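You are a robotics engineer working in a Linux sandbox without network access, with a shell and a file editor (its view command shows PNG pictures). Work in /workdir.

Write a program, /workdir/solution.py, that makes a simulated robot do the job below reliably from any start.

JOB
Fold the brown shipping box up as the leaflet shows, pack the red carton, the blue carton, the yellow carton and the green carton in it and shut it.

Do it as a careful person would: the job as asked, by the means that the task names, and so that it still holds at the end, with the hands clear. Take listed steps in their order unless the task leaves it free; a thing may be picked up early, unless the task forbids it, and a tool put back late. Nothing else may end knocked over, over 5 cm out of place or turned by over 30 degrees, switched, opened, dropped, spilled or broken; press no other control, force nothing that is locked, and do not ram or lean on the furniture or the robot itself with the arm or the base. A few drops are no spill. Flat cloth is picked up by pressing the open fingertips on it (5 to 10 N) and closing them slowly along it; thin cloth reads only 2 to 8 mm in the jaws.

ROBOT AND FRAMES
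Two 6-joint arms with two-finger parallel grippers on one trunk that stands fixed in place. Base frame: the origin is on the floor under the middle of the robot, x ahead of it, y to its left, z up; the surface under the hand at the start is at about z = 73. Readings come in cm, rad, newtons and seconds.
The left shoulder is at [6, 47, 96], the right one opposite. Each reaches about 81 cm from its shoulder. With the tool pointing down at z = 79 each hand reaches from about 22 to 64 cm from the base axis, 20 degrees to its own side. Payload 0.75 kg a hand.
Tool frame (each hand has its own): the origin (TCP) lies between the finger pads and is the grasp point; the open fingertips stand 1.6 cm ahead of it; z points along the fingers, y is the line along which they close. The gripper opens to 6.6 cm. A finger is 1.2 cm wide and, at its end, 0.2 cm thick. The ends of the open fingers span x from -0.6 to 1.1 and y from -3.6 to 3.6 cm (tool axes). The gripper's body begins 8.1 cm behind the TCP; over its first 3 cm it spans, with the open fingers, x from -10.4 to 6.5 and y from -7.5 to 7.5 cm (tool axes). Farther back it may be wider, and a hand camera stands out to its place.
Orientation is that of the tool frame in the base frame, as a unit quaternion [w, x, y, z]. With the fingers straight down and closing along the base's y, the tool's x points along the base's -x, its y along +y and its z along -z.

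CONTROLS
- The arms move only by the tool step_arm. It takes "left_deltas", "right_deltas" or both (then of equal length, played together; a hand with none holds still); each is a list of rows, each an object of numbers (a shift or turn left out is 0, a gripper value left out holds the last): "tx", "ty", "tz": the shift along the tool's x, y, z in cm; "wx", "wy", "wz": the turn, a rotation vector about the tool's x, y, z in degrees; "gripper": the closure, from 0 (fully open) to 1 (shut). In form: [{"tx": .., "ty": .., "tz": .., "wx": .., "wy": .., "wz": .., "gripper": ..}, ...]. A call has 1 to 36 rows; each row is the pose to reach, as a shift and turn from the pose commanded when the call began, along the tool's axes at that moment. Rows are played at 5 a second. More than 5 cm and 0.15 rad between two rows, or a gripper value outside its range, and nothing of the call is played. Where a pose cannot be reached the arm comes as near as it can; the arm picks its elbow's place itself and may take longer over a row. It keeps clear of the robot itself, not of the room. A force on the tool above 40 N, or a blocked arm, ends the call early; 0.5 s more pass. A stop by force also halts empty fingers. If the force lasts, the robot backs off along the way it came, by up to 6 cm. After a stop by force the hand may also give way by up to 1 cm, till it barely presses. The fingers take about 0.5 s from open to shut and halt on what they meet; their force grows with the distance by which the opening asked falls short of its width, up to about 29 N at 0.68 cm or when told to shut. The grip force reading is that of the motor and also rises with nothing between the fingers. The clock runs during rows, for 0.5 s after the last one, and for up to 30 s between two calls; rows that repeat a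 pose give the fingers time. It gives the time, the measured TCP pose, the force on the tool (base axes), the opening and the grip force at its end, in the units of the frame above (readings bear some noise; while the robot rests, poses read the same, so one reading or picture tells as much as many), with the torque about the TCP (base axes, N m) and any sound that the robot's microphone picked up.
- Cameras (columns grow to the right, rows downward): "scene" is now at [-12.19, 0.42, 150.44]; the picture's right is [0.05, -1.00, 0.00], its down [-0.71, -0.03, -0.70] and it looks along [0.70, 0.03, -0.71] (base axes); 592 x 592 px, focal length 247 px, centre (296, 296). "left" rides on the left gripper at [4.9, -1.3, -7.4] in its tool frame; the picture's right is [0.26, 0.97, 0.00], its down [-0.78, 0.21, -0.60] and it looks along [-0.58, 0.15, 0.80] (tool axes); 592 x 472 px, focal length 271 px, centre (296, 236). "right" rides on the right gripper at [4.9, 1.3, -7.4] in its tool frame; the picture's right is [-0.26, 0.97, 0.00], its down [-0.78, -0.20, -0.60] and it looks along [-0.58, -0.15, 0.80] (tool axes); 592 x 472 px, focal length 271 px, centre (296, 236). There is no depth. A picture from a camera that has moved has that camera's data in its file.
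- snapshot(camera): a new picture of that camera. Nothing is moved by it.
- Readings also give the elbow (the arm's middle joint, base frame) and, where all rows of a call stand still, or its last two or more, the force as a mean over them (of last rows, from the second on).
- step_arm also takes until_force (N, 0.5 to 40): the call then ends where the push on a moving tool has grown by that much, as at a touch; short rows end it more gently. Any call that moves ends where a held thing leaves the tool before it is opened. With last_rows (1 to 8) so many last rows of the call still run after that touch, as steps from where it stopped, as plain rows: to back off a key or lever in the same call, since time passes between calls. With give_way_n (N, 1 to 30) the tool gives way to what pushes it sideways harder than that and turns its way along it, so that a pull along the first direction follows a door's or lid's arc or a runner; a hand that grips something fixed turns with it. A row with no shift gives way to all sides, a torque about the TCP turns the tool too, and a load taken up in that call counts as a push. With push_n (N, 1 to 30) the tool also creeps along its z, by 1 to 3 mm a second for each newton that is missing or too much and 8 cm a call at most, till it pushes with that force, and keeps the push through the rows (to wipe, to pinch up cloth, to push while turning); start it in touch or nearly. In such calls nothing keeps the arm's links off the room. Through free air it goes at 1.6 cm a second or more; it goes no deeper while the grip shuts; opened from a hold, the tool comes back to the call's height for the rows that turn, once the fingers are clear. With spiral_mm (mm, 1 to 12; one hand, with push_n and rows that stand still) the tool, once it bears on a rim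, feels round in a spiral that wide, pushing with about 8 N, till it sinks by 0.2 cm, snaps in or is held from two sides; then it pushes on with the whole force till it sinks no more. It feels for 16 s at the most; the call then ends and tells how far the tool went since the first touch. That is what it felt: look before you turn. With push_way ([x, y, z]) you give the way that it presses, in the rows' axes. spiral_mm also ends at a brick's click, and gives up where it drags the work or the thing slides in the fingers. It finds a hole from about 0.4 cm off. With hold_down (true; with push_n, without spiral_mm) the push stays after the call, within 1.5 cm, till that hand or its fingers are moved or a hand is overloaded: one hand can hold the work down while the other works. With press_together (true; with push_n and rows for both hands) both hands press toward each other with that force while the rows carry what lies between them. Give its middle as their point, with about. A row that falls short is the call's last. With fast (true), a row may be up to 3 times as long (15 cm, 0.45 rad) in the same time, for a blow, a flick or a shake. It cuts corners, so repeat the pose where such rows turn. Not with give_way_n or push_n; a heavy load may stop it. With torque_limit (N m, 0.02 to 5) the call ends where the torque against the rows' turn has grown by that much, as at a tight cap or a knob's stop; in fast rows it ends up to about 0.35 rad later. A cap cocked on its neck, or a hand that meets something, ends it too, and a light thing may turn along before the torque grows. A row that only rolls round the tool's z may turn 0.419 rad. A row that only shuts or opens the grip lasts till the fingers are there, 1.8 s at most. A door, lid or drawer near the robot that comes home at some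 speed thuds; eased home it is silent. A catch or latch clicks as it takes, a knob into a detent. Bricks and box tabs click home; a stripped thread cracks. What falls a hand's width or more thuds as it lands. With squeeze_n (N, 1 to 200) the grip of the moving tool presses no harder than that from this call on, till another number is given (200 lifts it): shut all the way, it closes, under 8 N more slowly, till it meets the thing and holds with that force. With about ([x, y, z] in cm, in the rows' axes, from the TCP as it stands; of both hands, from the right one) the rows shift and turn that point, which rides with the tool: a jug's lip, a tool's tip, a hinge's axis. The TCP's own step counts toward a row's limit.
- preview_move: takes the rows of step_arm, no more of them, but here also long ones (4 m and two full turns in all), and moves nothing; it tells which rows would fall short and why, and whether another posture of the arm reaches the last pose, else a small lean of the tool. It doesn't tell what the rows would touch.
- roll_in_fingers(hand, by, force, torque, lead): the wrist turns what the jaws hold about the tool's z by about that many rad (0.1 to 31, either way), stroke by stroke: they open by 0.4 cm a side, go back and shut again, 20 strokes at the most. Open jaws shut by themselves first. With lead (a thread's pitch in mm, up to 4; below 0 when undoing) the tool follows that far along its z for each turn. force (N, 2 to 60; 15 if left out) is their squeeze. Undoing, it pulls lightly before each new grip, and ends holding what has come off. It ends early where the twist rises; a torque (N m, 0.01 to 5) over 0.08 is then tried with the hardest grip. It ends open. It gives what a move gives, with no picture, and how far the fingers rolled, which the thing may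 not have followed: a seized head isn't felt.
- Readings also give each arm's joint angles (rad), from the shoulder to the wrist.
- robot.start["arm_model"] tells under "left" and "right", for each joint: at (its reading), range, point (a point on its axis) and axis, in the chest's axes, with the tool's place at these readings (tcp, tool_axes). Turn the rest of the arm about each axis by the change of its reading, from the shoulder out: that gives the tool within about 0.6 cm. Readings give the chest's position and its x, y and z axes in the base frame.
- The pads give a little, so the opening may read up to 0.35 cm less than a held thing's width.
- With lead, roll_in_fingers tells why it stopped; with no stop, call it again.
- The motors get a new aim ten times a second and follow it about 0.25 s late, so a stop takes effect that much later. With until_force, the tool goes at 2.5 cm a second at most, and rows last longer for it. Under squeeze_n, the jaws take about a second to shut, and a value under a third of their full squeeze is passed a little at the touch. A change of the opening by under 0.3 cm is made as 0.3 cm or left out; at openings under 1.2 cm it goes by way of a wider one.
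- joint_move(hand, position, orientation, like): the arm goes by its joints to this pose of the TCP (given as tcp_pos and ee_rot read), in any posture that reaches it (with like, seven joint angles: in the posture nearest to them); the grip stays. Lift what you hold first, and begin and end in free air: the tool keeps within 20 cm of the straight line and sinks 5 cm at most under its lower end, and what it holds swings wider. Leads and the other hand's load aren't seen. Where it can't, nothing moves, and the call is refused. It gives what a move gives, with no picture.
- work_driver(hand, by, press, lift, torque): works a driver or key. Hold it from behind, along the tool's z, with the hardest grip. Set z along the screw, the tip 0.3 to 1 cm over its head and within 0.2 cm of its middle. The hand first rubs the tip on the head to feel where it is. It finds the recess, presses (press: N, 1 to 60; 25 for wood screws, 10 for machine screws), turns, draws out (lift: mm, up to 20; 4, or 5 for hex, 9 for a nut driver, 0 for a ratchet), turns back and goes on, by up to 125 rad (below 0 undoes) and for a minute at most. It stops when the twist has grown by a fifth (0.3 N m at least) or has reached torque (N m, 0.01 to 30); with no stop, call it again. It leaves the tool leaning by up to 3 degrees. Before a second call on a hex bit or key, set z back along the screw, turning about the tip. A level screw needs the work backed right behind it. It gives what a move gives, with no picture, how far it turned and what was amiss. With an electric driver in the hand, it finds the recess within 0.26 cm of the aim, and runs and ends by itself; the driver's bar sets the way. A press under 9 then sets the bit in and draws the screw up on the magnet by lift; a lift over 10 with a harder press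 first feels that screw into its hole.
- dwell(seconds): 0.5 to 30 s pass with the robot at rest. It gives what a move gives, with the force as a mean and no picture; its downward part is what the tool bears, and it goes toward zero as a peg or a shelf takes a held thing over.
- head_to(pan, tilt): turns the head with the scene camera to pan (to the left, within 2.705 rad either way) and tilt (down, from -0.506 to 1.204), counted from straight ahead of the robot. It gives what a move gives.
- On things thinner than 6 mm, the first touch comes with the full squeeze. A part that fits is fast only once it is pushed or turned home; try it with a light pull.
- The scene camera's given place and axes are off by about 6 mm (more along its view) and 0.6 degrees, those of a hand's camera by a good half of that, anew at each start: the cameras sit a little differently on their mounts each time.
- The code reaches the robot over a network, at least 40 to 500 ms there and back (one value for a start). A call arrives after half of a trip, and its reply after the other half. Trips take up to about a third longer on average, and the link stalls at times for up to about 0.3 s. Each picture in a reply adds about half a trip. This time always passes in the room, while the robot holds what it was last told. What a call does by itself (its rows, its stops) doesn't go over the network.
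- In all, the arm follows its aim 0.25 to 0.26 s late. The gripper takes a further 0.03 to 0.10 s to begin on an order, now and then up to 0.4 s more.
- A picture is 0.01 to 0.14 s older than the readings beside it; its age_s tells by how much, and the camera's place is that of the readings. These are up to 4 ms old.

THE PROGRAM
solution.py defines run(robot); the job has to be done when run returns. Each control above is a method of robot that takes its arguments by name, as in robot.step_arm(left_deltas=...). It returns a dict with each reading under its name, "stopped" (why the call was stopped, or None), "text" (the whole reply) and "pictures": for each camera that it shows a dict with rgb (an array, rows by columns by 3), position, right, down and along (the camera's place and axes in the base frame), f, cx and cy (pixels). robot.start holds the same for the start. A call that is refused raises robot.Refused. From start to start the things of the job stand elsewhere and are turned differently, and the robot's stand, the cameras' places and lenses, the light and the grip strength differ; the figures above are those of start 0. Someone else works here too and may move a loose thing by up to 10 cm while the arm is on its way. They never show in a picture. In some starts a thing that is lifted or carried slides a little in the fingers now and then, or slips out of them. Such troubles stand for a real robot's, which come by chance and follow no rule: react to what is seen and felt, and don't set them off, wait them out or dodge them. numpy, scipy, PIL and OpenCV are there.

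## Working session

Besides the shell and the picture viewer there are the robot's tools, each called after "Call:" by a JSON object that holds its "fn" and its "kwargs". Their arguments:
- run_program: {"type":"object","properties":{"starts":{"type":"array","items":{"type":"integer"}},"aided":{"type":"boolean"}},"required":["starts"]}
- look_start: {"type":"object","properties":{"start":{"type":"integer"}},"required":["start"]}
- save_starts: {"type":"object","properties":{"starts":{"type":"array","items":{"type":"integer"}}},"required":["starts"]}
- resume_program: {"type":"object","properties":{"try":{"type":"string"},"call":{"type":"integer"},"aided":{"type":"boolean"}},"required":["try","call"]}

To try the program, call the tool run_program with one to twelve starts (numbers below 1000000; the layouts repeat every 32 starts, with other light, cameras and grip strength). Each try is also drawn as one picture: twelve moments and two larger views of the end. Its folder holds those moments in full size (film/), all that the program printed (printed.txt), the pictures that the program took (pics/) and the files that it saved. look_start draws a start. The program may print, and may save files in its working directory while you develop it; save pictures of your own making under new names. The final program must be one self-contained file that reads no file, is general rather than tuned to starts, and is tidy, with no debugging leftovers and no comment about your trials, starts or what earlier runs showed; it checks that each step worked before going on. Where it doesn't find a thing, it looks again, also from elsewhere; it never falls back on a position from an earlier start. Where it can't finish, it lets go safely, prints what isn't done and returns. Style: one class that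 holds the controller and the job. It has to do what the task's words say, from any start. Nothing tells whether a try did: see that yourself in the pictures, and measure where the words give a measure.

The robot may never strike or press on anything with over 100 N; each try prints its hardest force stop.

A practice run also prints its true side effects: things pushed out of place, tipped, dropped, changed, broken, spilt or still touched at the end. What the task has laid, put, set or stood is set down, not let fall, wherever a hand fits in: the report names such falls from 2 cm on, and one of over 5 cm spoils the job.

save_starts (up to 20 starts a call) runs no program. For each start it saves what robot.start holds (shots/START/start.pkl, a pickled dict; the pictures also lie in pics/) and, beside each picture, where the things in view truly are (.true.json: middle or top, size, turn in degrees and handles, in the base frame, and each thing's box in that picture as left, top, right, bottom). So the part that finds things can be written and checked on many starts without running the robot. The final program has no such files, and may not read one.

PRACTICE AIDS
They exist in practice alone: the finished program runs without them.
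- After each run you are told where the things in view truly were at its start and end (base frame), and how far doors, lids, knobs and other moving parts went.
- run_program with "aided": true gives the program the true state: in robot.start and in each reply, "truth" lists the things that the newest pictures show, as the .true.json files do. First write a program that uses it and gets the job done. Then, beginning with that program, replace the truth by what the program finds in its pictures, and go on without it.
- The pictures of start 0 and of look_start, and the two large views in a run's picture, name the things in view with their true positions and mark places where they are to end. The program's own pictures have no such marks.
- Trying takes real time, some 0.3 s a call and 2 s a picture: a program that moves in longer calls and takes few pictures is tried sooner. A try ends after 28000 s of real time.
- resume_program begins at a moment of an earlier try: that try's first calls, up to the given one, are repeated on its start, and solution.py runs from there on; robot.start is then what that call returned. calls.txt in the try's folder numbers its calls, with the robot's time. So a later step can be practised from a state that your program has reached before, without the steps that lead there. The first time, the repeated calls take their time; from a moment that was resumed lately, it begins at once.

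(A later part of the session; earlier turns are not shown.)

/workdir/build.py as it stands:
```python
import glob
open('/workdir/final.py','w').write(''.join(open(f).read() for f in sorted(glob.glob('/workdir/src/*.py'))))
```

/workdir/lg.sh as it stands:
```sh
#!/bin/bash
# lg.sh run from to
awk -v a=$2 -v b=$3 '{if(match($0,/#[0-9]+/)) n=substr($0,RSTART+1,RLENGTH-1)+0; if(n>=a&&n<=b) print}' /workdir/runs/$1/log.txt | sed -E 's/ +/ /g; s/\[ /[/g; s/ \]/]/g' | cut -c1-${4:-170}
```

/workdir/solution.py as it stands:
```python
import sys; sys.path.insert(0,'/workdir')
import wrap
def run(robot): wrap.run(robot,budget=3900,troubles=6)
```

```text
truly, at the start (base frame, cm): brown shipping box middle [35.3, -6.3, 73.1], turned 165.0 degrees; red carton middle [29.3, 27.3, 74.2], turned -119.0 degrees; brown shipping box inside top [35.2, -6.4, 73.3], turned 165.0 degrees; blue carton middle [51.9, 29.9, 74.2], turned -65.0 degrees; yellow carton middle [49.4, -41.3, 73.9], turned -169.0 degrees; green carton middle [58.9, -32.7, 74.1], turned 119.0 degrees; brown shipping box back wall middle [32.5, -16.5, 73.1], turned to -0.0 degrees (shut 90.0, open 0.0); brown shipping box lid middle [29.9, -26.2, 73.1], turned to 0.0 degrees (shut 90.0, open 0.0); brown shipping box left back ear middle [44.1, -19.6, 73.1], turned to 0.0 degrees (shut 90.0, open 0.0); brown shipping box left lid wing middle [40.5, -29.4, 73.1], turned to 0.0 degrees (shut 90.0, open 0.0); brown shipping box inner wall middle [39.4, 9.2, 73.1], turned to 0.0 degrees (shut 90.0, open 0.0); brown shipping box wall top middle [38.7, 6.6, 73.1], turned to -0.0 degrees (shut 90.0, open 0.0); brown shipping box right front ear middle [26.4, 7.2, 73.1], turned to -0.0 degrees (shut 90.0, open 0.0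); brown shipping box front wall middle [38.0, 3.9, 73.1], turned to -0.0 degrees (shut 90.0, open 0.0); brown shipping box lid flap middle [27.4, -35.5, 73.1], turned to 0.0 degrees (shut 90.0, open 0.0); brown shipping box left side middle [46.9, -9.4, 73.1], turned to 0.0 degrees (shut 90.0, open 0.0)
truly, at the end (base frame, cm): brown shipping box middle [39.5, 14.8, 73.1], turned -177.0 degrees; brown shipping box inside top [39.5, 14.6, 73.3], turned -177.0 degrees; brown shipping box wall top middle [39.1, 22.7, 78.0], turned to 89.9 degrees (shut 90.0, open 0.0); brown shipping box front wall middle [39.1, 23.0, 75.6], turned to 89.4 degrees (shut 90.0, open 0.0); brown shipping box inner wall middle [39.1, 22.3, 75.6], turned to 89.3 degrees (shut 90.0, open 0.0); brown shipping box lid flap middle [39.1, 21.9, 75.3], turned to 87.2 degrees (shut 90.0, open 0.0); brown shipping box right side middle [29.8, 14.4, 75.6], turned to 89.5 degrees (shut 90.0, open 0.0); brown shipping box right lid wing middle [30.4, 14.1, 75.8], turned to 94.3 degrees (shut 90.0, open 0.0); brown shipping box lid middle [39.5, 14.3, 77.6], turned to 92.9 degrees (shut 90.0, open 0.0); brown shipping box left side middle [49.1, 15.3, 75.6], turned to 89.5 degrees (shut 90.0, open 0.0); brown shipping box back wall middle [39.8, 6.6, 75.6], turned to 89.6 degrees (shut 90.0, open 0.0)
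truly, parts that move: brown shipping box back wall turns from 90 (shut) to 0 (open) degrees: -0 at the start, -1.1 to 90.5 on the way, 89.6 at the end; brown shipping box lid turns from 90 (shut) to 0 (open) degrees: 0 at the start, -1.8 to 92.9 on the way, 92.9 at the end; brown shipping box left back ear turns from 90 (shut) to 0 (open) degrees: 0 at the start, -23.6 to 151.5 on the way, 89.6 at the end; brown shipping box left lid wing turns from 90 (shut) to 0 (open) degrees: 0 at the start, 0 to 168.1 on the way, 92.9 at the end; brown shipping box inner wall turns from 90 (shut) to 0 (open) degrees: 0 at the start, 0 to 105.3 on the way, 89.3 at the end; brown shipping box wall top turns from 90 (shut) to 0 (open) degrees: -0 at the start, -0 to 97.4 on the way, 89.9 at the end; brown shipping box right front ear turns from 90 (shut) to 0 (open) degrees: -0 at the start, -31.6 to 154.1 on the way, 89.6 at the end; brown shipping box front wall turns from 90 (shut) to 0 (open) degrees: -0 at the start, -0.1 to 90.5 on the way, 89.4 at the end
== 32 making room t=91 real 115 | [ 35.3  -6.3 165. ] t0 
== 103 raising the side walls t=220 real 301 | [ 35.3  -6.3 165. ] t0 
== 308 folding the ears in t=724 real 1073 | [ 36.9   5.7 181. ] t0 nW=86 nfe=-12 nbe=-12 fW=83 ffe=-8 fbe=-8
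== 387 rolling the front wall t=936 real 1442 | [ 37.6   0.2 177. ] t0 nW=87 nfe=90 nbe=91 fW=83 ffe=90 fbe=89
== 450 folding the wings and the flap t=1075 real 1649 | [ 39.5   1.2 177. ] t0 fr=89 top=90 in=89 nW=89 nfe=90 nbe=88 fW=89 ffe=90? fbe=89
== 534 packing the cartons t=1300 real 2083 | [ 39.8   4.1 183. ] t0 fr=90 top=90 in=90 bk=2 lid=-2? flap=66? nW=89 nfe=90 nbe=89 nwg=94? fW=89 ffe=90 fbe=89 fwg=93?
TROUBLE 704 packing the green carton did not succeed
packing the cartons: packing the green carton did not succeed
== 770 shutting the lid t=1840 real 2663 | [ 37.8   0.5 180. ] t0 fr=89 top=88 in=91 bk=3 lid=-2 flap=66 nW=89? nfe=90? nbe=89 nwg=94 fW=89? ffe=90? fbe=89 fwg=93
TROUBLE 821 the box is not where it was
shutting the lid: the box is not where it was
The box is folded, packed and shut.
end 849 real 3017 cpu 87 {'joint_move': array([4.  , 4.66]), 'step_arm': array([ 624.  , 2573.48]), 'snapshot': array([214.  , 297.21]), 'dwell': array([ 7. , 57.8])} | [ 39.5  14.8 183. ] t0 fr=89 top=90 in=89 bk=90? lid=93 flap=87 nW=90 nfe=90? nbe=90? nwg=94 fW=90 ffe=90 fbe=90? fwg=93 | err [ 0.19  0.19 -0.25] lid=89/93 flap=71/87 nwg=89/94

start 58: the program ran to its end; ended at 1483 s after 666 calls; force stops 0; side effects: none; picture: runs/083_start58/film.png
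truly, at the start (base frame, cm): brown shipping box middle [44.1, 14.8, 73.1], turned 163.0 degrees; red carton middle [48.4, 41.4, 74.2], turned -172.0 degrees; brown shipping box inside top [44.0, 14.7, 73.3], turned 163.0 degrees; blue carton middle [39.0, 41.4, 74.2], turned -172.0 degrees; yellow carton middle [38.2, -24.6, 73.9], turned 31.0 degrees; green carton middle [60.6, -22.4, 74.1], turned -75.0 degrees; brown shipping box right front ear middle [35.8, 28.7, 73.1], turned to -0.0 degrees (shut 90.0, open 0.0); brown shipping box right side middle [32.5, 18.5, 73.1], turned to 0.0 degrees (shut 90.0, open 0.0); brown shipping box right lid wing middle [27.2, -1.8, 73.1], turned to 0.0 degrees (shut 90.0, open 0.0); brown shipping box front wall middle [47.2, 24.9, 73.1], turned to -0.0 degrees (shut 90.0, open 0.0); brown shipping box wall top middle [48.0, 27.5, 73.1], turned to -0.0 degrees (shut 90.0, open 0.0); brown shipping box inner wall middle [48.9, 30.1, 73.1], turned to 0.0 degrees (shut 90.0, open 0.0); brown shipping box lid middle [37.9, -4.8, 73.1], turned to 0.0 degrees (shut 90.0, open 0.0); brown shipping box lid flap middle [35.0, -14.0, 73.1], turned to 0.0 degrees (shut 90.0, open 0.0); brown shipping box right back ear middle [29.4, 8.4, 73.1], turned to 0.0 degrees (shut 90.0, open 0.0); brown shipping box back wall middle [40.9, 4.7, 73.1], turned to -0.0 degrees (shut 90.0, open 0.0)
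truly, at the end (base frame, cm): brown shipping box middle [39.4, 15.3, 73.1], turned -178.0 degrees; brown shipping box inside top [39.4, 15.2, 73.3], turned -178.0 degrees; brown shipping box wall top middle [39.0, 23.2, 78.0], turned to 90.1 degrees (shut 90.0, open 0.0); brown shipping box front wall middle [39.0, 23.5, 75.6], turned to 89.4 degrees (shut 90.0, open 0.0); brown shipping box inner wall middle [39.1, 22.8, 75.6], turned to 89.0 degrees (shut 90.0, open 0.0); brown shipping box lid flap middle [39.1, 22.4, 75.3], turned to 87.9 degrees (shut 90.0, open 0.0); brown shipping box right side middle [29.7, 14.9, 75.6], turned to 89.4 degrees (shut 90.0, open 0.0); brown shipping box right lid wing middle [30.3, 14.7, 75.8], turned to 93.3 degrees (shut 90.0, open 0.0); brown shipping box lid middle [39.4, 14.8, 77.6], turned to 92.3 degrees (shut 90.0, open 0.0); brown shipping box left side middle [49.0, 15.7, 75.6], turned to 89.4 degrees (shut 90.0, open 0.0); brown shipping box back wall middle [39.7, 7.2, 75.6], turned to 90.2 degrees (shut 90.0, open 0.0)
truly, parts that move: brown shipping box right front ear turns from 90 (shut) to 0 (open) degrees: -0 at the start, -34.9 to 154.1 on the way, 89.6 at the end; brown shipping box right side turns from 90 (shut) to 0 (open) degrees: 0 at the start, 0 to 150 on the way, 89.4 at the end; brown shipping box right lid wing turns from 90 (shut) to 0 (open) degrees: 0 at the start, 0 to 167.8 on the way, 93.3 at the end; brown shipping box front wall turns from 90 (shut) to 0 (open) degrees: -0 at the start, -0.1 to 90.5 on the way, 89.4 at the end; brown shipping box wall top turns from 90 (shut) to 0 (open) degrees: -0 at the start, -0 to 97.5 on the way, 90.1 at the end; brown shipping box inner wall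 turns from 90 (shut) to 0 (open) degrees: 0 at the start, 0 to 109 on the way, 89 at the end; brown shipping box lid turns from 90 (shut) to 0 (open) degrees: 0 at the start, -1.9 to 92.3 on the way, 92.3 at the end; brown shipping box lid flap turns from 90 (shut) to 0 (open) degrees: 0 at the start, 0 to 106.7 on the way, 87.9 at the end
== 32 making room t=87 real 109 | [ 44.1  14.8 163. ] t0 
== 75 raising the side walls t=173 real 242 | [ 44.1  14.8 163. ] t0 
== 288 folding the ears in t=652 real 981 | [ 37.5   6.  180. ] t0 nW=86 nfe=-13 nbe=-14 fW=87 ffe=-12 fbe=-12
== 366 rolling the front wall t=843 real 1331 | [ 37.4   0.5 177. ] t0 nW=87 nfe=90 nbe=90 fW=87 ffe=90 fbe=89
== 429 folding the wings and the flap t=967 real 1535 | [ 39.7   1.4 177. ] t0 fr=89 top=90 in=89 nW=89 nfe=90 nbe=88 fW=89 ffe=90? fbe=89
== 514 packing the cartons t=1171 real 1943 | [ 39.9   4.1 183. ] t0 fr=90 top=90 in=91 bk=2 flap=70? nW=89 nfe=90 nbe=89 nwg=93? fW=89 ffe=90 fbe=89 fwg=94?
== 597 shutting the lid t=1336 real 2146 | [ 37.4   0.6 180. ] t0 fr=89 top=87 in=92 bk=2 flap=70 nW=89? nfe=90? nbe=89 nwg=93 fW=89? ffe=90? fbe=89 fwg=94
The box is folded, packed and shut.
end 666 real 2360 cpu 82 {'joint_move': array([2.  , 1.79]), 'step_arm': array([ 513.  , 2042.18]), 'snapshot': array([144.  , 179.64]), 'dwell': array([ 7.  , 54.95])} | [ 39.4  15.3 182. ] t0 fr=89 top=90 in=89 bk=90? lid=92 flap=88 nW=89 nfe=90? nbe=90? nwg=93 fW=89 ffe=90 fbe=90? fwg=94 | err [ 0.15 -0.07  0.54] lid=89/92 flap=71/88

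start 62: the program ran to its end; ended at 1624 s after 685 calls; force stops 0; side effects: none; picture: runs/083_start62/film.png
truly, at the start (base frame, cm): brown shipping box middle [39.4, 4.6, 73.1], turned -165.0 degrees; red carton middle [71.9, 24.1, 74.2], turned 126.0 degrees; brown shipping box inside top [39.4, 4.4, 73.3], turned -165.0 degrees; blue carton middle [51.6, 38.0, 74.2], turned -44.0 degrees; yellow carton middle [36.8, -33.4, 73.9], turned -125.0 degrees; green carton middle [47.6, -47.6, 74.1], turned -50.0 degrees; brown shipping box wall top middle [35.9, 17.4, 73.1], turned to -0.0 degrees (shut 90.0, open 0.0); brown shipping box front wall middle [36.6, 14.8, 73.1], turned to -0.0 degrees (shut 90.0, open 0.0); brown shipping box inner wall middle [35.1, 20.0, 73.1], turned to 0.0 degrees (shut 90.0, open 0.0); brown shipping box left front ear middle [48.2, 18.1, 73.1], turned to -0.0 degrees (shut 90.0, open 0.0); brown shipping box right front ear middle [24.9, 11.7, 73.1], turned to -0.0 degrees (shut 90.0, open 0.0); brown shipping box left side middle [51.0, 7.8, 73.1], turned to 0.0 degrees (shut 90.0, open 0.0); brown shipping box right side middle [27.7, 1.4, 73.1], turned to 0.0 degrees (shut 90.0, open 0.0); brown shipping box right back ear middle [30.5, -8.8, 73.1], turned to 0.0 degrees (shut 90.0, open 0.0); brown shipping box back wall middle [42.2, -5.6, 73.1], turned to -0.0 degrees (shut 90.0, open 0.0); brown shipping box right lid wing middle [34.3, -18.5, 73.1], turned to 0.0 degrees (shut 90.0, open 0.0)
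truly, at the end (base frame, cm): brown shipping box middle [39.5, 15.2, 73.1], turned -178.0 degrees; brown shipping box inside top [39.5, 15.1, 73.3], turned -178.0 degrees; brown shipping box wall top middle [39.2, 23.1, 78.0], turned to 89.9 degrees (shut 90.0, open 0.0); brown shipping box front wall middle [39.2, 23.4, 75.6], turned to 89.4 degrees (shut 90.0, open 0.0); brown shipping box inner wall middle [39.3, 22.7, 75.6], turned to 89.3 degrees (shut 90.0, open 0.0); brown shipping box lid flap middle [39.3, 22.3, 75.3], turned to 87.3 degrees (shut 90.0, open 0.0); brown shipping box right side middle [29.9, 14.9, 75.6], turned to 89.5 degrees (shut 90.0, open 0.0); brown shipping box right lid wing middle [30.5, 14.6, 75.8], turned to 95.1 degrees (shut 90.0, open 0.0); brown shipping box lid middle [39.6, 14.7, 77.6], turned to 92.8 degrees (shut 90.0, open 0.0); brown shipping box left side middle [49.2, 15.6, 75.6], turned to 89.5 degrees (shut 90.0, open 0.0); brown shipping box back wall middle [39.8, 7.1, 75.6], turned to 89.7 degrees (shut 90.0, open 0.0)
truly, parts that move: brown shipping box wall top turns from 90 (shut) to 0 (open) degrees: -0 at the start, -0 to 97.1 on the way, 89.9 at the end; brown shipping box front wall turns from 90 (shut) to 0 (open) degrees: -0 at the start, -0.1 to 90.5 on the way, 89.4 at the end; brown shipping box inner wall turns from 90 (shut) to 0 (open) degrees: 0 at the start, 0 to 110 on the way, 89.3 at the end; brown shipping box left front ear turns from 90 (shut) to 0 (open) degrees: -0 at the start, -28.7 to 152.9 on the way, 89.6 at the end; brown shipping box right front ear turns from 90 (shut) to 0 (open) degrees: -0 at the start, -26 to 153.8 on the way, 89.6 at the end; brown shipping box left side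 turns from 90 (shut) to 0 (open) degrees: 0 at the start, 0 to 148.1 on the way, 89.5 at the end; brown shipping box right side turns from 90 (shut) to 0 (open) degrees: 0 at the start, 0 to 147 on the way, 89.5 at the end; brown shipping box right back ear turns from 90 (shut) to 0 (open) degrees: 0 at the start, -26.3 to 153.8 on the way, 89.9 at the end
== 32 making room t=88 real 111 | [ 39.4   4.6 195. ] t0 
== 72 raising the side walls t=185 real 245 | [ 39.4   4.6 195. ] t0 
== 284 folding the ears in t=689 real 1015 | [ 37.5   5.9 180. ] t0 nW=84 nfe=-8 nbe=-8 fW=85 ffe=-10 fbe=-11
== 363 rolling the front wall t=894 real 1376 | [ 37.8   0.7 177. ] t0 nW=85 nfe=90 nbe=90 fW=85 ffe=90 fbe=90
== 426 folding the wings and the flap t=1030 real 1593 | [ 39.7   1.2 177. ] t0 fr=89 top=90 in=89 nW=89 nfe=90 nbe=88 fW=89 ffe=90? fbe=89
== 511 packing the cartons t=1248 real 2018 | [ 39.9   4.5 183. ] t0 fr=90 top=90 in=91 bk=2 flap=66? nW=89 nfe=90 nbe=89 nwg=95? fW=89 ffe=90 fbe=89 fwg=93?
== 616 shutting the lid t=1463 real 2260 | [ 37.6   0.9 180. ] t0 fr=89 top=88 in=92 bk=2 flap=66 nW=89? nfe=90? nbe=89 nwg=95 fW=89? ffe=90? fbe=89 fwg=93
The box is folded, packed and shut.
end 685 real 2492 cpu 87 {'joint_move': array([4.  , 4.63]), 'step_arm': array([ 524. , 2131.4]), 'snapshot': array([150.  , 214.52]), 'dwell': array([ 7.  , 54.68])} | [ 39.5  15.2 182. ] t0 fr=89 top=90 in=89 bk=90? lid=93 flap=87 nW=90 nfe=90 nbe=90? nwg=95 fW=90 ffe=90 fbe=90? fwg=93? | err [ 0.05 -0.22 -0.08] lid=90/93 flap=69/87
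```

```bash
cd /workdir; for d in runs/083_start*; do echo "$d: $(grep -c TROUBLE $d/log.txt) troubles; $(grep '^==' $d/log.txt | tail -1 | cut -c1-50); $(grep '^end' $d/log.txt | sed -E 's/\{.*\}//' | cut -c1-200)"; done
```

```text
runs/083_start33: 6 troubles; == 492 packing the cartons t=1358 real 2228 | [ 40; end 579 real 2450 cpu 62  | [ 37.8   0.9 181. ] t0 fr=89 top=87 in=92 bk=2 flap=67 nW=89? nfe=90? nbe=89 nwg=95 fW=89? ffe=90? fbe=88 fwg=94 | err [-0.19 -0.3  -0.7 ] bk=-1/2 lid=2/-1
runs/083_start35: 0 troubles; == 602 shutting the lid t=1345 real 2239 | [ 37.7 ; end 671 real 2469 cpu 73  | [ 39.8  15.1 183. ] t0 fr=89 top=89 in=90 bk=90? lid=93 flap=87 nW=90 nfe=90 nbe=90 nwg=95 fW=90? ffe=90 fbe=90? fwg=96? | err [-0.17  0.08 -0.3 ] lid=89/93 flap=71/87
runs/083_start36: 0 troubles; == 623 shutting the lid t=1545 real 2340 | [ 37.3 ; end 691 real 2594 cpu 78  | [ 39.1  15.2 182. ] t0 fr=89 top=89 in=90 bk=88? lid=94 flap=85 nW=90 nfe=90? nbe=90? nwg=92 fW=90 ffe=90 fbe=89? fwg=95 | err [ 0.4  -0.38 -0.04] flap=65/85
runs/083_start37: 0 troubles; == 556 shutting the lid t=1256 real 2085 | [ 37.6 ; end 624 real 2304 cpu 72  | [ 39.5  15.3 184. ] t0 fr=89 top=88 in=91 bk=88? lid=94 flap=85 nW=90 nfe=90? nbe=89? nwg=94 fW=90 ffe=90 fbe=89? fwg=95 | err [ 0.29 -0.5  -0.98] lid=91/94 flap=67/85
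runs/083_start38: 0 troubles; == 584 shutting the lid t=1381 real 2205 | [ 37.4 ; end 652 real 2433 cpu 68  | [ 39.6  15.1 182. ] t0 fr=89 top=89 in=90 bk=88? lid=94 flap=86 nW=90 nfe=90? nbe=89? nwg=94 fW=90 ffe=90 fbe=89? fwg=94 | err [0.16 0.11 0.95] bk=85/88 lid=108/94 flap=57/
runs/083_start40: 0 troubles; == 605 shutting the lid t=1315 real 2284 | [ 38.5 ; end 676 real 2520 cpu 79  | [ 40.2  15.3 182. ] t0 fr=89 top=89 in=90 bk=90? lid=92 flap=88 nW=89 nfe=90 nbe=90? nwg=95 fW=89? ffe=90 fbe=90? fwg=94 | err [-0.78 -0.32 -0.08] lid=88/92 flap=73/88
runs/083_start41: 0 troubles; == 605 shutting the lid t=1419 real 2226 | [ 37.9 ; end 673 real 2454 cpu 68  | [ 39.9  15.3 182. ] t0 fr=89 top=89 in=90 bk=90? lid=92 flap=88 nW=89 nfe=90? nbe=90 nwg=94 fW=89? ffe=90 fbe=90? fwg=95 | err [-0.27 -0.15  0.22] lid=109/92 flap=56/88
runs/083_start42: 1 troubles; == 595 shutting the lid t=1453 real 2357 | [ 37.6 ; end 673 real 2642 cpu 74  | [ 39.5  15.6 183. ] t0 fr=89 top=89 in=90 bk=89? lid=94 flap=86 nW=90 nfe=90? nbe=90? nwg=96 fW=90 ffe=90 fbe=90? fwg=95 | err [ 0.21 -0.54 -0.28] flap=68/86
runs/083_start50: 0 troubles; ; end 90 real 351 cpu 16  | [ 43.3   4.3 187. ] t0  | err [ 0.1   0.49 -0.2 ] 
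runs/083_start53: 2 troubles; == 770 shutting the lid t=1840 real 2663 | [ 37.8 ; end 849 real 3017 cpu 87  | [ 39.5  14.8 183. ] t0 fr=89 top=90 in=89 bk=90? lid=93 flap=87 nW=90 nfe=90? nbe=90? nwg=94 fW=90 ffe=90 fbe=90? fwg=93 | err [ 0.19  0.19 -0.25] lid=89/93 flap=71/87 nwg=
runs/083_start58: 0 troubles; == 597 shutting the lid t=1336 real 2146 | [ 37.4 ; end 666 real 2360 cpu 82  | [ 39.4  15.3 182. ] t0 fr=89 top=90 in=89 bk=90? lid=92 flap=88 nW=89 nfe=90? nbe=90? nwg=93 fW=89 ffe=90 fbe=90? fwg=94 | err [ 0.15 -0.07  0.54] lid=89/92 flap=71/88
runs/083_start62: 0 troubles; == 616 shutting the lid t=1463 real 2260 | [ 37.6 ; end 685 real 2492 cpu 87  | [ 39.5  15.2 182. ] t0 fr=89 top=90 in=89 bk=90? lid=93 flap=87 nW=90 nfe=90 nbe=90? nwg=95 fW=90 ffe=90 fbe=90? fwg=93? | err [ 0.05 -0.22 -0.08] lid=90/93 flap=69/87
```

```bash
cd /workdir; cp final.py final_083.py
F='s/ \| \[.*//; s/ (nfe|nbe|ffe|fbe|top|in|fr)=[0-9\/?]+//g'
./lg.sh 083_start33 518 535 260 | sed -E "$F"; grep -h "short by" -r runs/083_start33/log.txt | head -3 | cut -c1-500; echo; ./lg.sh 083_start50 0 62 140 | grep -v "^#[0-9]* [LR]" | grep -v option | sed -E 's/\| \[.*//' | paste -sd' ' | sed 's/#/\n#/g' | cut -c1-170
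```

```text
 #518 R13 [7.76 33.67 19.01] e[-0.03 0.09 0.01] F[-4. -2. -0.] w6.6/0
 #519 L12 [-13.57 -27.82 24.36] e[0.13 -0.1 -0.04] F[9. -2. -3.] w6.6/0
 #520 snap left
 #521 L12 [7.66 -32.44 19.07] e[0.09 -0.02 0.07] F[-6. 3. 0.] w6.6/0
 #522 R12 [-13.53 29.26 24.52] e[-0.05 0.15 0.09] F[8. 2. -2.] w6.6/0
 #523 snap right
 #524 R12 [7.92 33.67 18.96] e[0.13 0.09 -0.04] F[-4. -2. 1.] w6.6/0
 #525 L13 [1.81 -41.88 23.94] e[0.08 -0.08 0.09] F[6. -0. -2.] w6.6/0
 #526 snap left
 red 0.94 [23.45 41.41 19.04] true [23.3, 41.7, 74.2] -160.0 t0
 #527 L13 [7.59 -32.46 19.01] e[0.01 -0.04 0.01] F[-6. 2. 0.] w6.6/0
@@ 527 packing the cartons | err [-0.12 -0.29 -0.81] 
@@ 527 packing the red carton | err [-0.12 -0.29 -0.81] 
#528 snap scene
 fit scene 347/0 d[-0.06 0.05 -0.04] dq0.02
 -> err [-0.18 -0.24 -0.85] 
> let_go left right
> move_carton red [41.01 3.27] [-179.85 -89.85 0.15 90.15] 0.3
 option ((0, 12, 1), np.float64(-179.85330547343867)) 0.23
 #529 L10 [14.07 -40.78 9.99] e[0. 0. 0.07] F[-1. 1. 3.] w6.6/0
 #530 snap left
 red 0.96 [23.59 41.44 19.68] true [23.3, 41.7, 74.2] -160.0 t0
 option ((0, 12, 1), np.float64(-179.85330547343867)) 0.23
 #531 L2 [13.96 -40.85 9.9] e[0.03 -0.03 -0.01] F[2. -1. 0.] w6.6/0
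 #532 L5 [13.72 -40.85 2.65] e[-0.21 -0.03 1.73] F[-2. 0. 3.] w6.6/0
 !! 532 ["left hand out of reach, approached as far as the arm can: row 5 (row 5: the arm would meet the robot's body; short by 1.6 cm and 0.0 rad)"]
TROUBLE a pose was out of reach ['step', 'move_carton', 'go', 'move', 'play', 'play', 'halt']
> let_go left right
 #533 L3 [14.08 -40.9 4.01] e[0.36 -0.04 1.36] F[0. -1. -6.] w6.6/0
 #534 L3 [13.16 -41. 10.12] e[0.01 0.06 1.5] F[-0. 1. -4.] w6.6/0
 #535
   !! 532  ["left hand out of reach, approached as far as the arm can: row 5 (row 5: the arm would meet the robot's body; short by 1.6 cm and 0.0 rad)"]
   !! 545  ["left hand out of reach, approached as far as the arm can: row 5 (row 5: the arm would meet the robot's body; short by 1.4 cm and 0.0 rad)"]
   !! 558  ["left hand out of reach, approached as far as the arm can: row 5 (row 5: the arm would meet the robot's body; short by 1.9 cm and 0.0 rad)"]


#1  
#3   -> err [-43.3 -4.3 -187.]   -> err [-43.3 -4.3 -187.]  
#5 snap scene   fit scene 240/97 d[0.11 0.25 -1.36] dq0.00 
#6 snap left   fit left 95/10 d[-3.35 1.01 -1.03] dq2.97  -> err [-1.65 1.71 3.97]  
#8 snap left   -> err [-1.65 1.72 3.98]   fit left 132/1 d[-0.16 -0.28 -3.7] dq2.38  -> err [-1.81 1.44 0.28]  
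#10 snap left   -> err [-1.82 1.47 0.29]   fit left 129/5 d[-0.03 -1.42 -1.59] dq2.47  -> err [-1.86 0.05 -1.3]  
#12 snap left   -> err [-1.9 0. -1.37]   fit left 110/0 d[5.28 3.85 6.98] dq6.97  -> err [3.38 3.86 5.61]  
#14 snap left   -> err [3.36 3.83 5.56]   fit left 89/7 d[-0.82 -0.91 -1.58] dq1.28  -> err [2.53 2.92 3.97]  
#16 snap left   -> err [2.53 2.92 3.96]   fit left 159/0 d[-0.51 -0.39 -0.76] dq0.54  -> err [2.02 2.53 3.2]  
#18 snap left   -> err [2.01 2.53 3.2]   fit left 132/18 d[-0.21 -0.08 -0.17] dq0.26  -> err [1.81 2.45 3.02]  
#21 snap right   -> err [1.81 2.45 3.02]   fit right 107/63 d[-0.26 -0.27 -0.41] dq3.09 
#23 snap right   -> err [1.81 2.45 3.02]   fit right 162/45 d[-0.87 -0.89 -1.36] dq3.31 
#25 snap right   -> err [1.81 2.45 3.02]   fit right 64/27 d[-0.46 -0.48 -0.73] dq2.64 
#27 snap right   -> err [1.81 2.45 3.02]   fit right 157/20 d[-0.97 -0.99 -1.52] dq3.98  -> err [0.84 1.45 1.51]  
#29 snap right   -> err [0.84 1.45 1.5]   fit right 105/41 d[-0.73 -0.74 -1.13] dq2.89 
#31 snap right   -> err [0.84 1.45 1.5]   fit right 130/16 d[-0.78 -0.79 -1.18] dq2.77  -> err [0.06 0.66 0.32]   -> err [-43.3 -4.3 -187.]   -> err [-43.3 -4.3 -187.]  
#33 snap scene   fit scene 241/98 d[0.12 0.22 -1.37] dq0.00 
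#34 snap left   fit left 152/0 d[-0.38 0.58 1.48] dq0.86  -> err [1.32 1.28 2.48]  
#36 snap left   -> err [1.33 1.28 2.5]   fit left 166/1 d[-2.7 -2.3 -4.92] dq2.75  -> err [-1.37 -1.02 -2.41]  
#38 snap left   -> err [-1.36 -1. -2.38]   fit left 153/18 d[0.31 0.37 0.42] dq0.32  -> err [-1.05 -0.62 -1.97]  
#40 snap left   -> err [-1.05 -0.62 -1.96]   fit left 127/0 d[-0.53 -0.52 -0.76] dq0.68  -> err [-1.58 -1.14 -2.72]  
#42 snap left   -> err [-1.58 -1.13 -2.71]   fit left 113/28 d[0.35 0.34 0.56] dq0.40 
#44 snap left   -> err [-1.57 -1.12 -2.7]   fit left 166/0 d[0.11 0.32 0.39] dq0.27  -> err [-1.46 -0.81 -2.32]  
#46 snap left   -> err [-1.45 -0.8 -2.31]   fit left 138/10 d[0.19 0.19 0.26] dq0.29  -> err [-1.27 -0.61 -2.05]  
#49 snap right   -> err [-1.27 -0.61 -2.05]   fit right 120/2 d[0.79 0.65 1.04] dq4.46  -> err [-0.48 0.04 -1.01]  
#51 snap right   -> err [-0.48 0.04 -1.01]   fit right 168/54 d[0.26 0.22 0.32] dq1.18 
#53 snap right   -> err [-0.48 0.04 -1.01]   fit right 52/11 d[0.3 0.24 0.41] dq0.96 
#55 snap right   -> err [-0.48 0.04 -1.01]   fit right 175/16 d[0.5 0.41 0.66] dq1.14  -> err [0.02 0.45 -0.36]  
#57 snap right   -> err [0.02 0.45 -0.35]   fit right 103/2 d[0.09 0.08 0.13] dq0.38  -> err [0.12 0.53 -0.23]  
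#59 snap right   -> err [0.12 0.53 -0.22]   fit right 129/25 d[-0.03 -0.02 -0.03] dq0.23 
#61 snap scene   fit scene 240/98 d[-0.02 -0.01 -0.02] dq0.04  -> err [-43.3 -4.3 -187.]   -> err [-43.3 -4.3 -187.]  
#62 snap scene   fit scene 239/97 d[0.08 0.22 -1.33] dq0.00
```

```bash
cd /workdir && ls && wc -l src/*.py && cat sol.sh && cat wrap.py && ls runs | tail -20
```

```text
__pycache__
a1.py
a10.py
a11.py
a12.py
a2.py
a3.py
a4.py
a5.py
a6.py
a7.py
a8.py
a9.py
build.py
core.py
dev.py
dry.py
dry2.py
e1.py
ed.py
exp1.py
final.py
final_083.py
geo.py
job.py
job2.py
job_old.py
kin.py
lead.pkl
lg.sh
lib.py
model.py
mont.py
off.py
pics
pnp.pkl
runs
s1.py
s2.py
shots
sol.sh
solution.py
src
src_bak9
start0
summ.py
t1.py
t10.py
t11.py
t12.py
t2.py
t3.py
t4.py
t5.py
t6.py
t7.py
t8.py
t9.py
v.png
v1.py
v10.py
v11.py
v2.py
v3.py
v4.py
v5.py
v6.py
v7.py
v8.py
v9.py
vis0.py
wrap.py
  259 src/1head.py
  291 src/2arm.py
  231 src/3eye.py
  194 src/4look.py
  445 src/5fold.py
  323 src/6lid.py
 1743 total
#!/bin/bash
cd /workdir; python3 build.py
printf "import sys; sys.path.insert(0,'/workdir')\nimport wrap\ndef run(robot): wrap.run(robot,$1)\n" > solution.py
"""Development wrapper: logs estimates against the truth, saves checkpoints."""
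import copy,pickle,sys,time,traceback,os
import numpy as np
import final
from final import *
np.set_printoptions(precision=2,suppress=True,linewidth=200)
SH={'near wall':'nW','far wall':'fW','near front ear':'nfe','far front ear':'ffe','near back ear':'nbe','far back ear':'fbe','front':'fr','top':'top','inner':'in','back':'bk','lid':'lid','flap':'flap','near wing':'nwg','far wing':'fwg'}
def tname(name,m):
    side={'near':'right','far':'left'} if m>0 else {'near':'left','far':'right'}
    w=name.split()
    if w[0] in side: return side[w[0]]+' '+{'wall':'side','wing':'lid wing'}.get(w[1],' '.join(w[1:]))
    return {'front':'front wall','top':'wall top','inner':'inner wall','back':'back wall','lid':'lid','flap':'lid flap'}[name]
class Proxy:
    def __init__(s,robot,d): s.robot=robot; s.d=d; s.start=robot.start; s.Refused=robot.Refused
    def __getattr__(s,name):
        f=getattr(s.robot,name)
        def call(**k):
            if time.time()-s.d.t0>s.d.budget: raise KeyboardInterrupt
            s.d.n+=1; t=time.time(); r=f(**k); s.d.spent[name]=s.d.spent.get(name,0)+np.array([1,time.time()-t]); s.d.after(name,k,r); return r
        return call
SKIP=('robot','out','marks','file','depth','shots','stop_at','t0','budget','spent','troubles')
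class Dev(BoxPacker):
    def __init__(s,robot,src=None):
        s.n=0; s.truth={}; s.marks={}; s.out={}; s.file=open('log.txt','w',buffering=1); s.depth=0; s.stage=0; s.stop_at=None; s.newest={}
        if robot.start['time']>.1:
            old=pickle.load(open(f'/workdir/runs/{src}/marks.pkl','rb'))
            n=max(k for k,v in old['out'].items() if v['time']<=robot.start['time']+.02)
            s.marks={k:v for k,v in old['marks'].items() if k<=n}; s.out={k:v for k,v in old['out'].items() if k<=n}
            s.adrift=set(HANDS); s.clicks=0; s.locked=(); s.__dict__.update(copy.deepcopy(s.marks[n])); s.robot=Proxy(robot,s); s.n=n; s.say(f'resumed {src} at {n} stage {s.stage}')
        else:
            s.take(robot.start); BoxPacker.__init__(s,Proxy(robot,s))
    def say(s,*a): print(*a); print(*a,file=s.file)
    def note(s,*a): print(' '*s.depth+' '.join(map(str,a)),file=s.file)
    def mark(s):
        s.reading={k:v for k,v in s.reading.items() if k not in('pictures','truth','arm_model')}
        s.marks[s.n]=copy.deepcopy({k:v for k,v in s.__dict__.items() if k not in SKIP and not callable(v)})
    def take(s,r):
        s.newest={t['name'].replace('brown shipping box','').strip() or 'box':t for t in r.get('truth') or []}
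        s.truth.update(s.newest)
    def tplace(s):
        b=s.truth['box']; return np.array([b['centre'][0],s.mirror*b['centre'][1],(b['yaw'] if s.mirror>0 else 180-b['yaw'])%360])
    def tangle(s,k): return s.truth.get(tname(k,s.mirror),{}).get('now',np.nan)
    def tstr(s):
        if 'box' not in s.truth: return ''
        return f"{s.tplace()} t{s.truth['box']['tilt']} "+' '.join(f"{SH[k]}={s.tangle(k):.0f}{'' if tname(k,s.mirror) in s.newest else '?'}" for k in CREASES if abs(s.tangle(k))>=1.5)
    def estr(s):
        if 'box' not in s.truth: return f'{s.state[PLACE]} '+' '.join(f'{SH[k]}={s.angle(k):.0f}' for k in CREASES if abs(s.angle(k))>=1.5)
        return f"err {s.state[PLACE]-s.tplace()} "+' '.join(f"{SH[k]}={s.angle(k):.0f}/{s.tangle(k):.0f}" for k in CREASES if abs(s.angle(k)-s.tangle(k))>2.5)
    def after(s,name,k,r):
        s.take(r); o=f'#{s.n} '
        s.out[s.n]=dict(time=r['time'] if 'time' in r else np.nan,name=name,truth=s.newest,reading={a:b for a,b in r.items() if a not in('pictures','truth','text')},
                        args={a:b for a,b in k.items() if 'deltas' not in a})
        odd=[l for l in r['text'].split('\n') if l and not l.startswith(('time','left_','right_','chest','head','left joints','right joints','truth','stops so far','stopped in'))]
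        if name=='snapshot': o+='snap '+k['camera']; odd=[]
        else:
            old=s.reading; s.reading=r
            for h in HANDS:
                if h+'_deltas' in k:
                    p=s.reached(h); o+=f"{h[0].upper()}{len(k[h+'_deltas'])} {p.tip} e{p.tip-s.aimed(h).tip} F{(np.array(r[h+'_contact_force'])@s.box_frame()[1]).round(0)} w{p.gap:.1f}/{r[h+'_finger_force']:.0f} "
            s.reading=old
        s.note(o,'|',s.tstr())
        if odd or r.get('stopped'): s.note('  !!',s.n,(r.get('stopped') or '')[:150],odd)
    def play(s,*a,**k): s.mark(); return BoxPacker.play(s,*a,**k)
    def snap(s,*a): s.mark(); return BoxPacker.snap(s,*a)
    def wait(s,*a): s.mark(); return BoxPacker.wait(s,*a)
    def match_box(s,shot,state):
        f=BoxPacker.match_box(s,shot,state); s.note(f'  fit {shot.name} {f.support}/{f.conflict} d{f.state[PLACE]-s.state[PLACE]} dq{abs(f.state[:12]-s.state[:12]).max()*57.3:.2f}'); return f
    def accept(s,f): BoxPacker.accept(s,f); s.note('  ->',s.estr())
    def choose(s,hand,way,options,enough=.2,neighbour=None):
        o=BoxPacker.choose(s,hand,way,options,enough,neighbour)
        if not isinstance(o,Pose): s.note('  option',o,round(s.room(hand,way(o),neighbour),2))
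        return o
    def spot_carton(s,shot,name):
        o,p=BoxPacker.spot_carton(s,shot,name); t=s.truth.get(name+' carton')
        if p is not None: s.note(f'  {name} {o:.2f} {p}',*([f"true {t['centre']} {t['yaw']} t{t['tilt']}"] if t else []))
        return o,p
    def until(s,aim,done,step,*a,**k):
        def step2():
            if s.stop_at and s.stop_at in aim: raise KeyboardInterrupt
            s.note(f'@@ {s.n} {aim} | {s.estr()}')
            try: step()
            except RuntimeError as e: s.note('TROUBLE',e,[f.name for f in traceback.extract_tb(e.__traceback__) if f.name not in('traced','step2')]); s.troubles-=1; print('TROUBLE',s.n,str(e)[:90]); raise (e if s.troubles>0 else KeyboardInterrupt)
        return BoxPacker.until(s,aim,done,step2,*a,**k)
    def calibrate(s):
        if s.n==0: BoxPacker.calibrate(s)
    def stages(s):
        def staged(k,name,f):
            def g():
                s.stage=k
                if s.stop_at and s.stop_at in name: raise KeyboardInterrupt
                s.say(f"== {s.n} {name} t={s.reading['time']:.0f} real {time.time()-s.t0:.0f} | {s.tstr()}"); f()
            return name,g
        return [staged(k,*st) for k,st in enumerate(BoxPacker.stages(s))][s.stage:]
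    def save(s): s.mark(); pickle.dump(dict(marks=s.marks,out=s.out),open('marks.pkl','wb'))
def trace(name):
    f=getattr(BoxPacker,name)
    def traced(s,*a,**k):
        s.note('>',name,*[x for x in a if isinstance(x,(str,int,float,np.ndarray))]); s.depth+=1
        try: return f(s,*a,**k)
        finally: s.depth-=1
    setattr(Dev,name,traced)
for name in vars(BoxPacker):
    if name in 'ease_wall survey approach hold_down grip_wall slide drag carry bite pinch start_near_wall start_far_wall twist_ear fork_up crease_front roll_front seat_tabs press_front lift_lid fold_in_air overfold_wing move_carton find_cartons stand_lid_up gauge_lid tuck_lid let_go free_place'.split(): trace(name)
def run(robot,src=None,stop=None,do=None,budget=3000,troubles=99):
    d=Dev(robot,src); d.stop_at=stop; d.t0=time.time(); d.budget=budget; d.spent={}; d.troubles=troubles
    try: (do or Dev.work)(d)
    except KeyboardInterrupt: pass
    except Exception: d.say(traceback.format_exc())
    finally: d.say(f'end {d.n} real {time.time()-d.t0:.0f} cpu {time.process_time():.0f} {d.spent} | {d.tstr()} | {d.estr()}'); d.save()
080_start25
081_start0
081_start12
081_start16
081_start2
081_start25
081_start7
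082_start0
083_start33
083_start35
083_start36
083_start37
083_start38
083_start40
083_start41
083_start42
083_start50
083_start53
083_start58
083_start62
```

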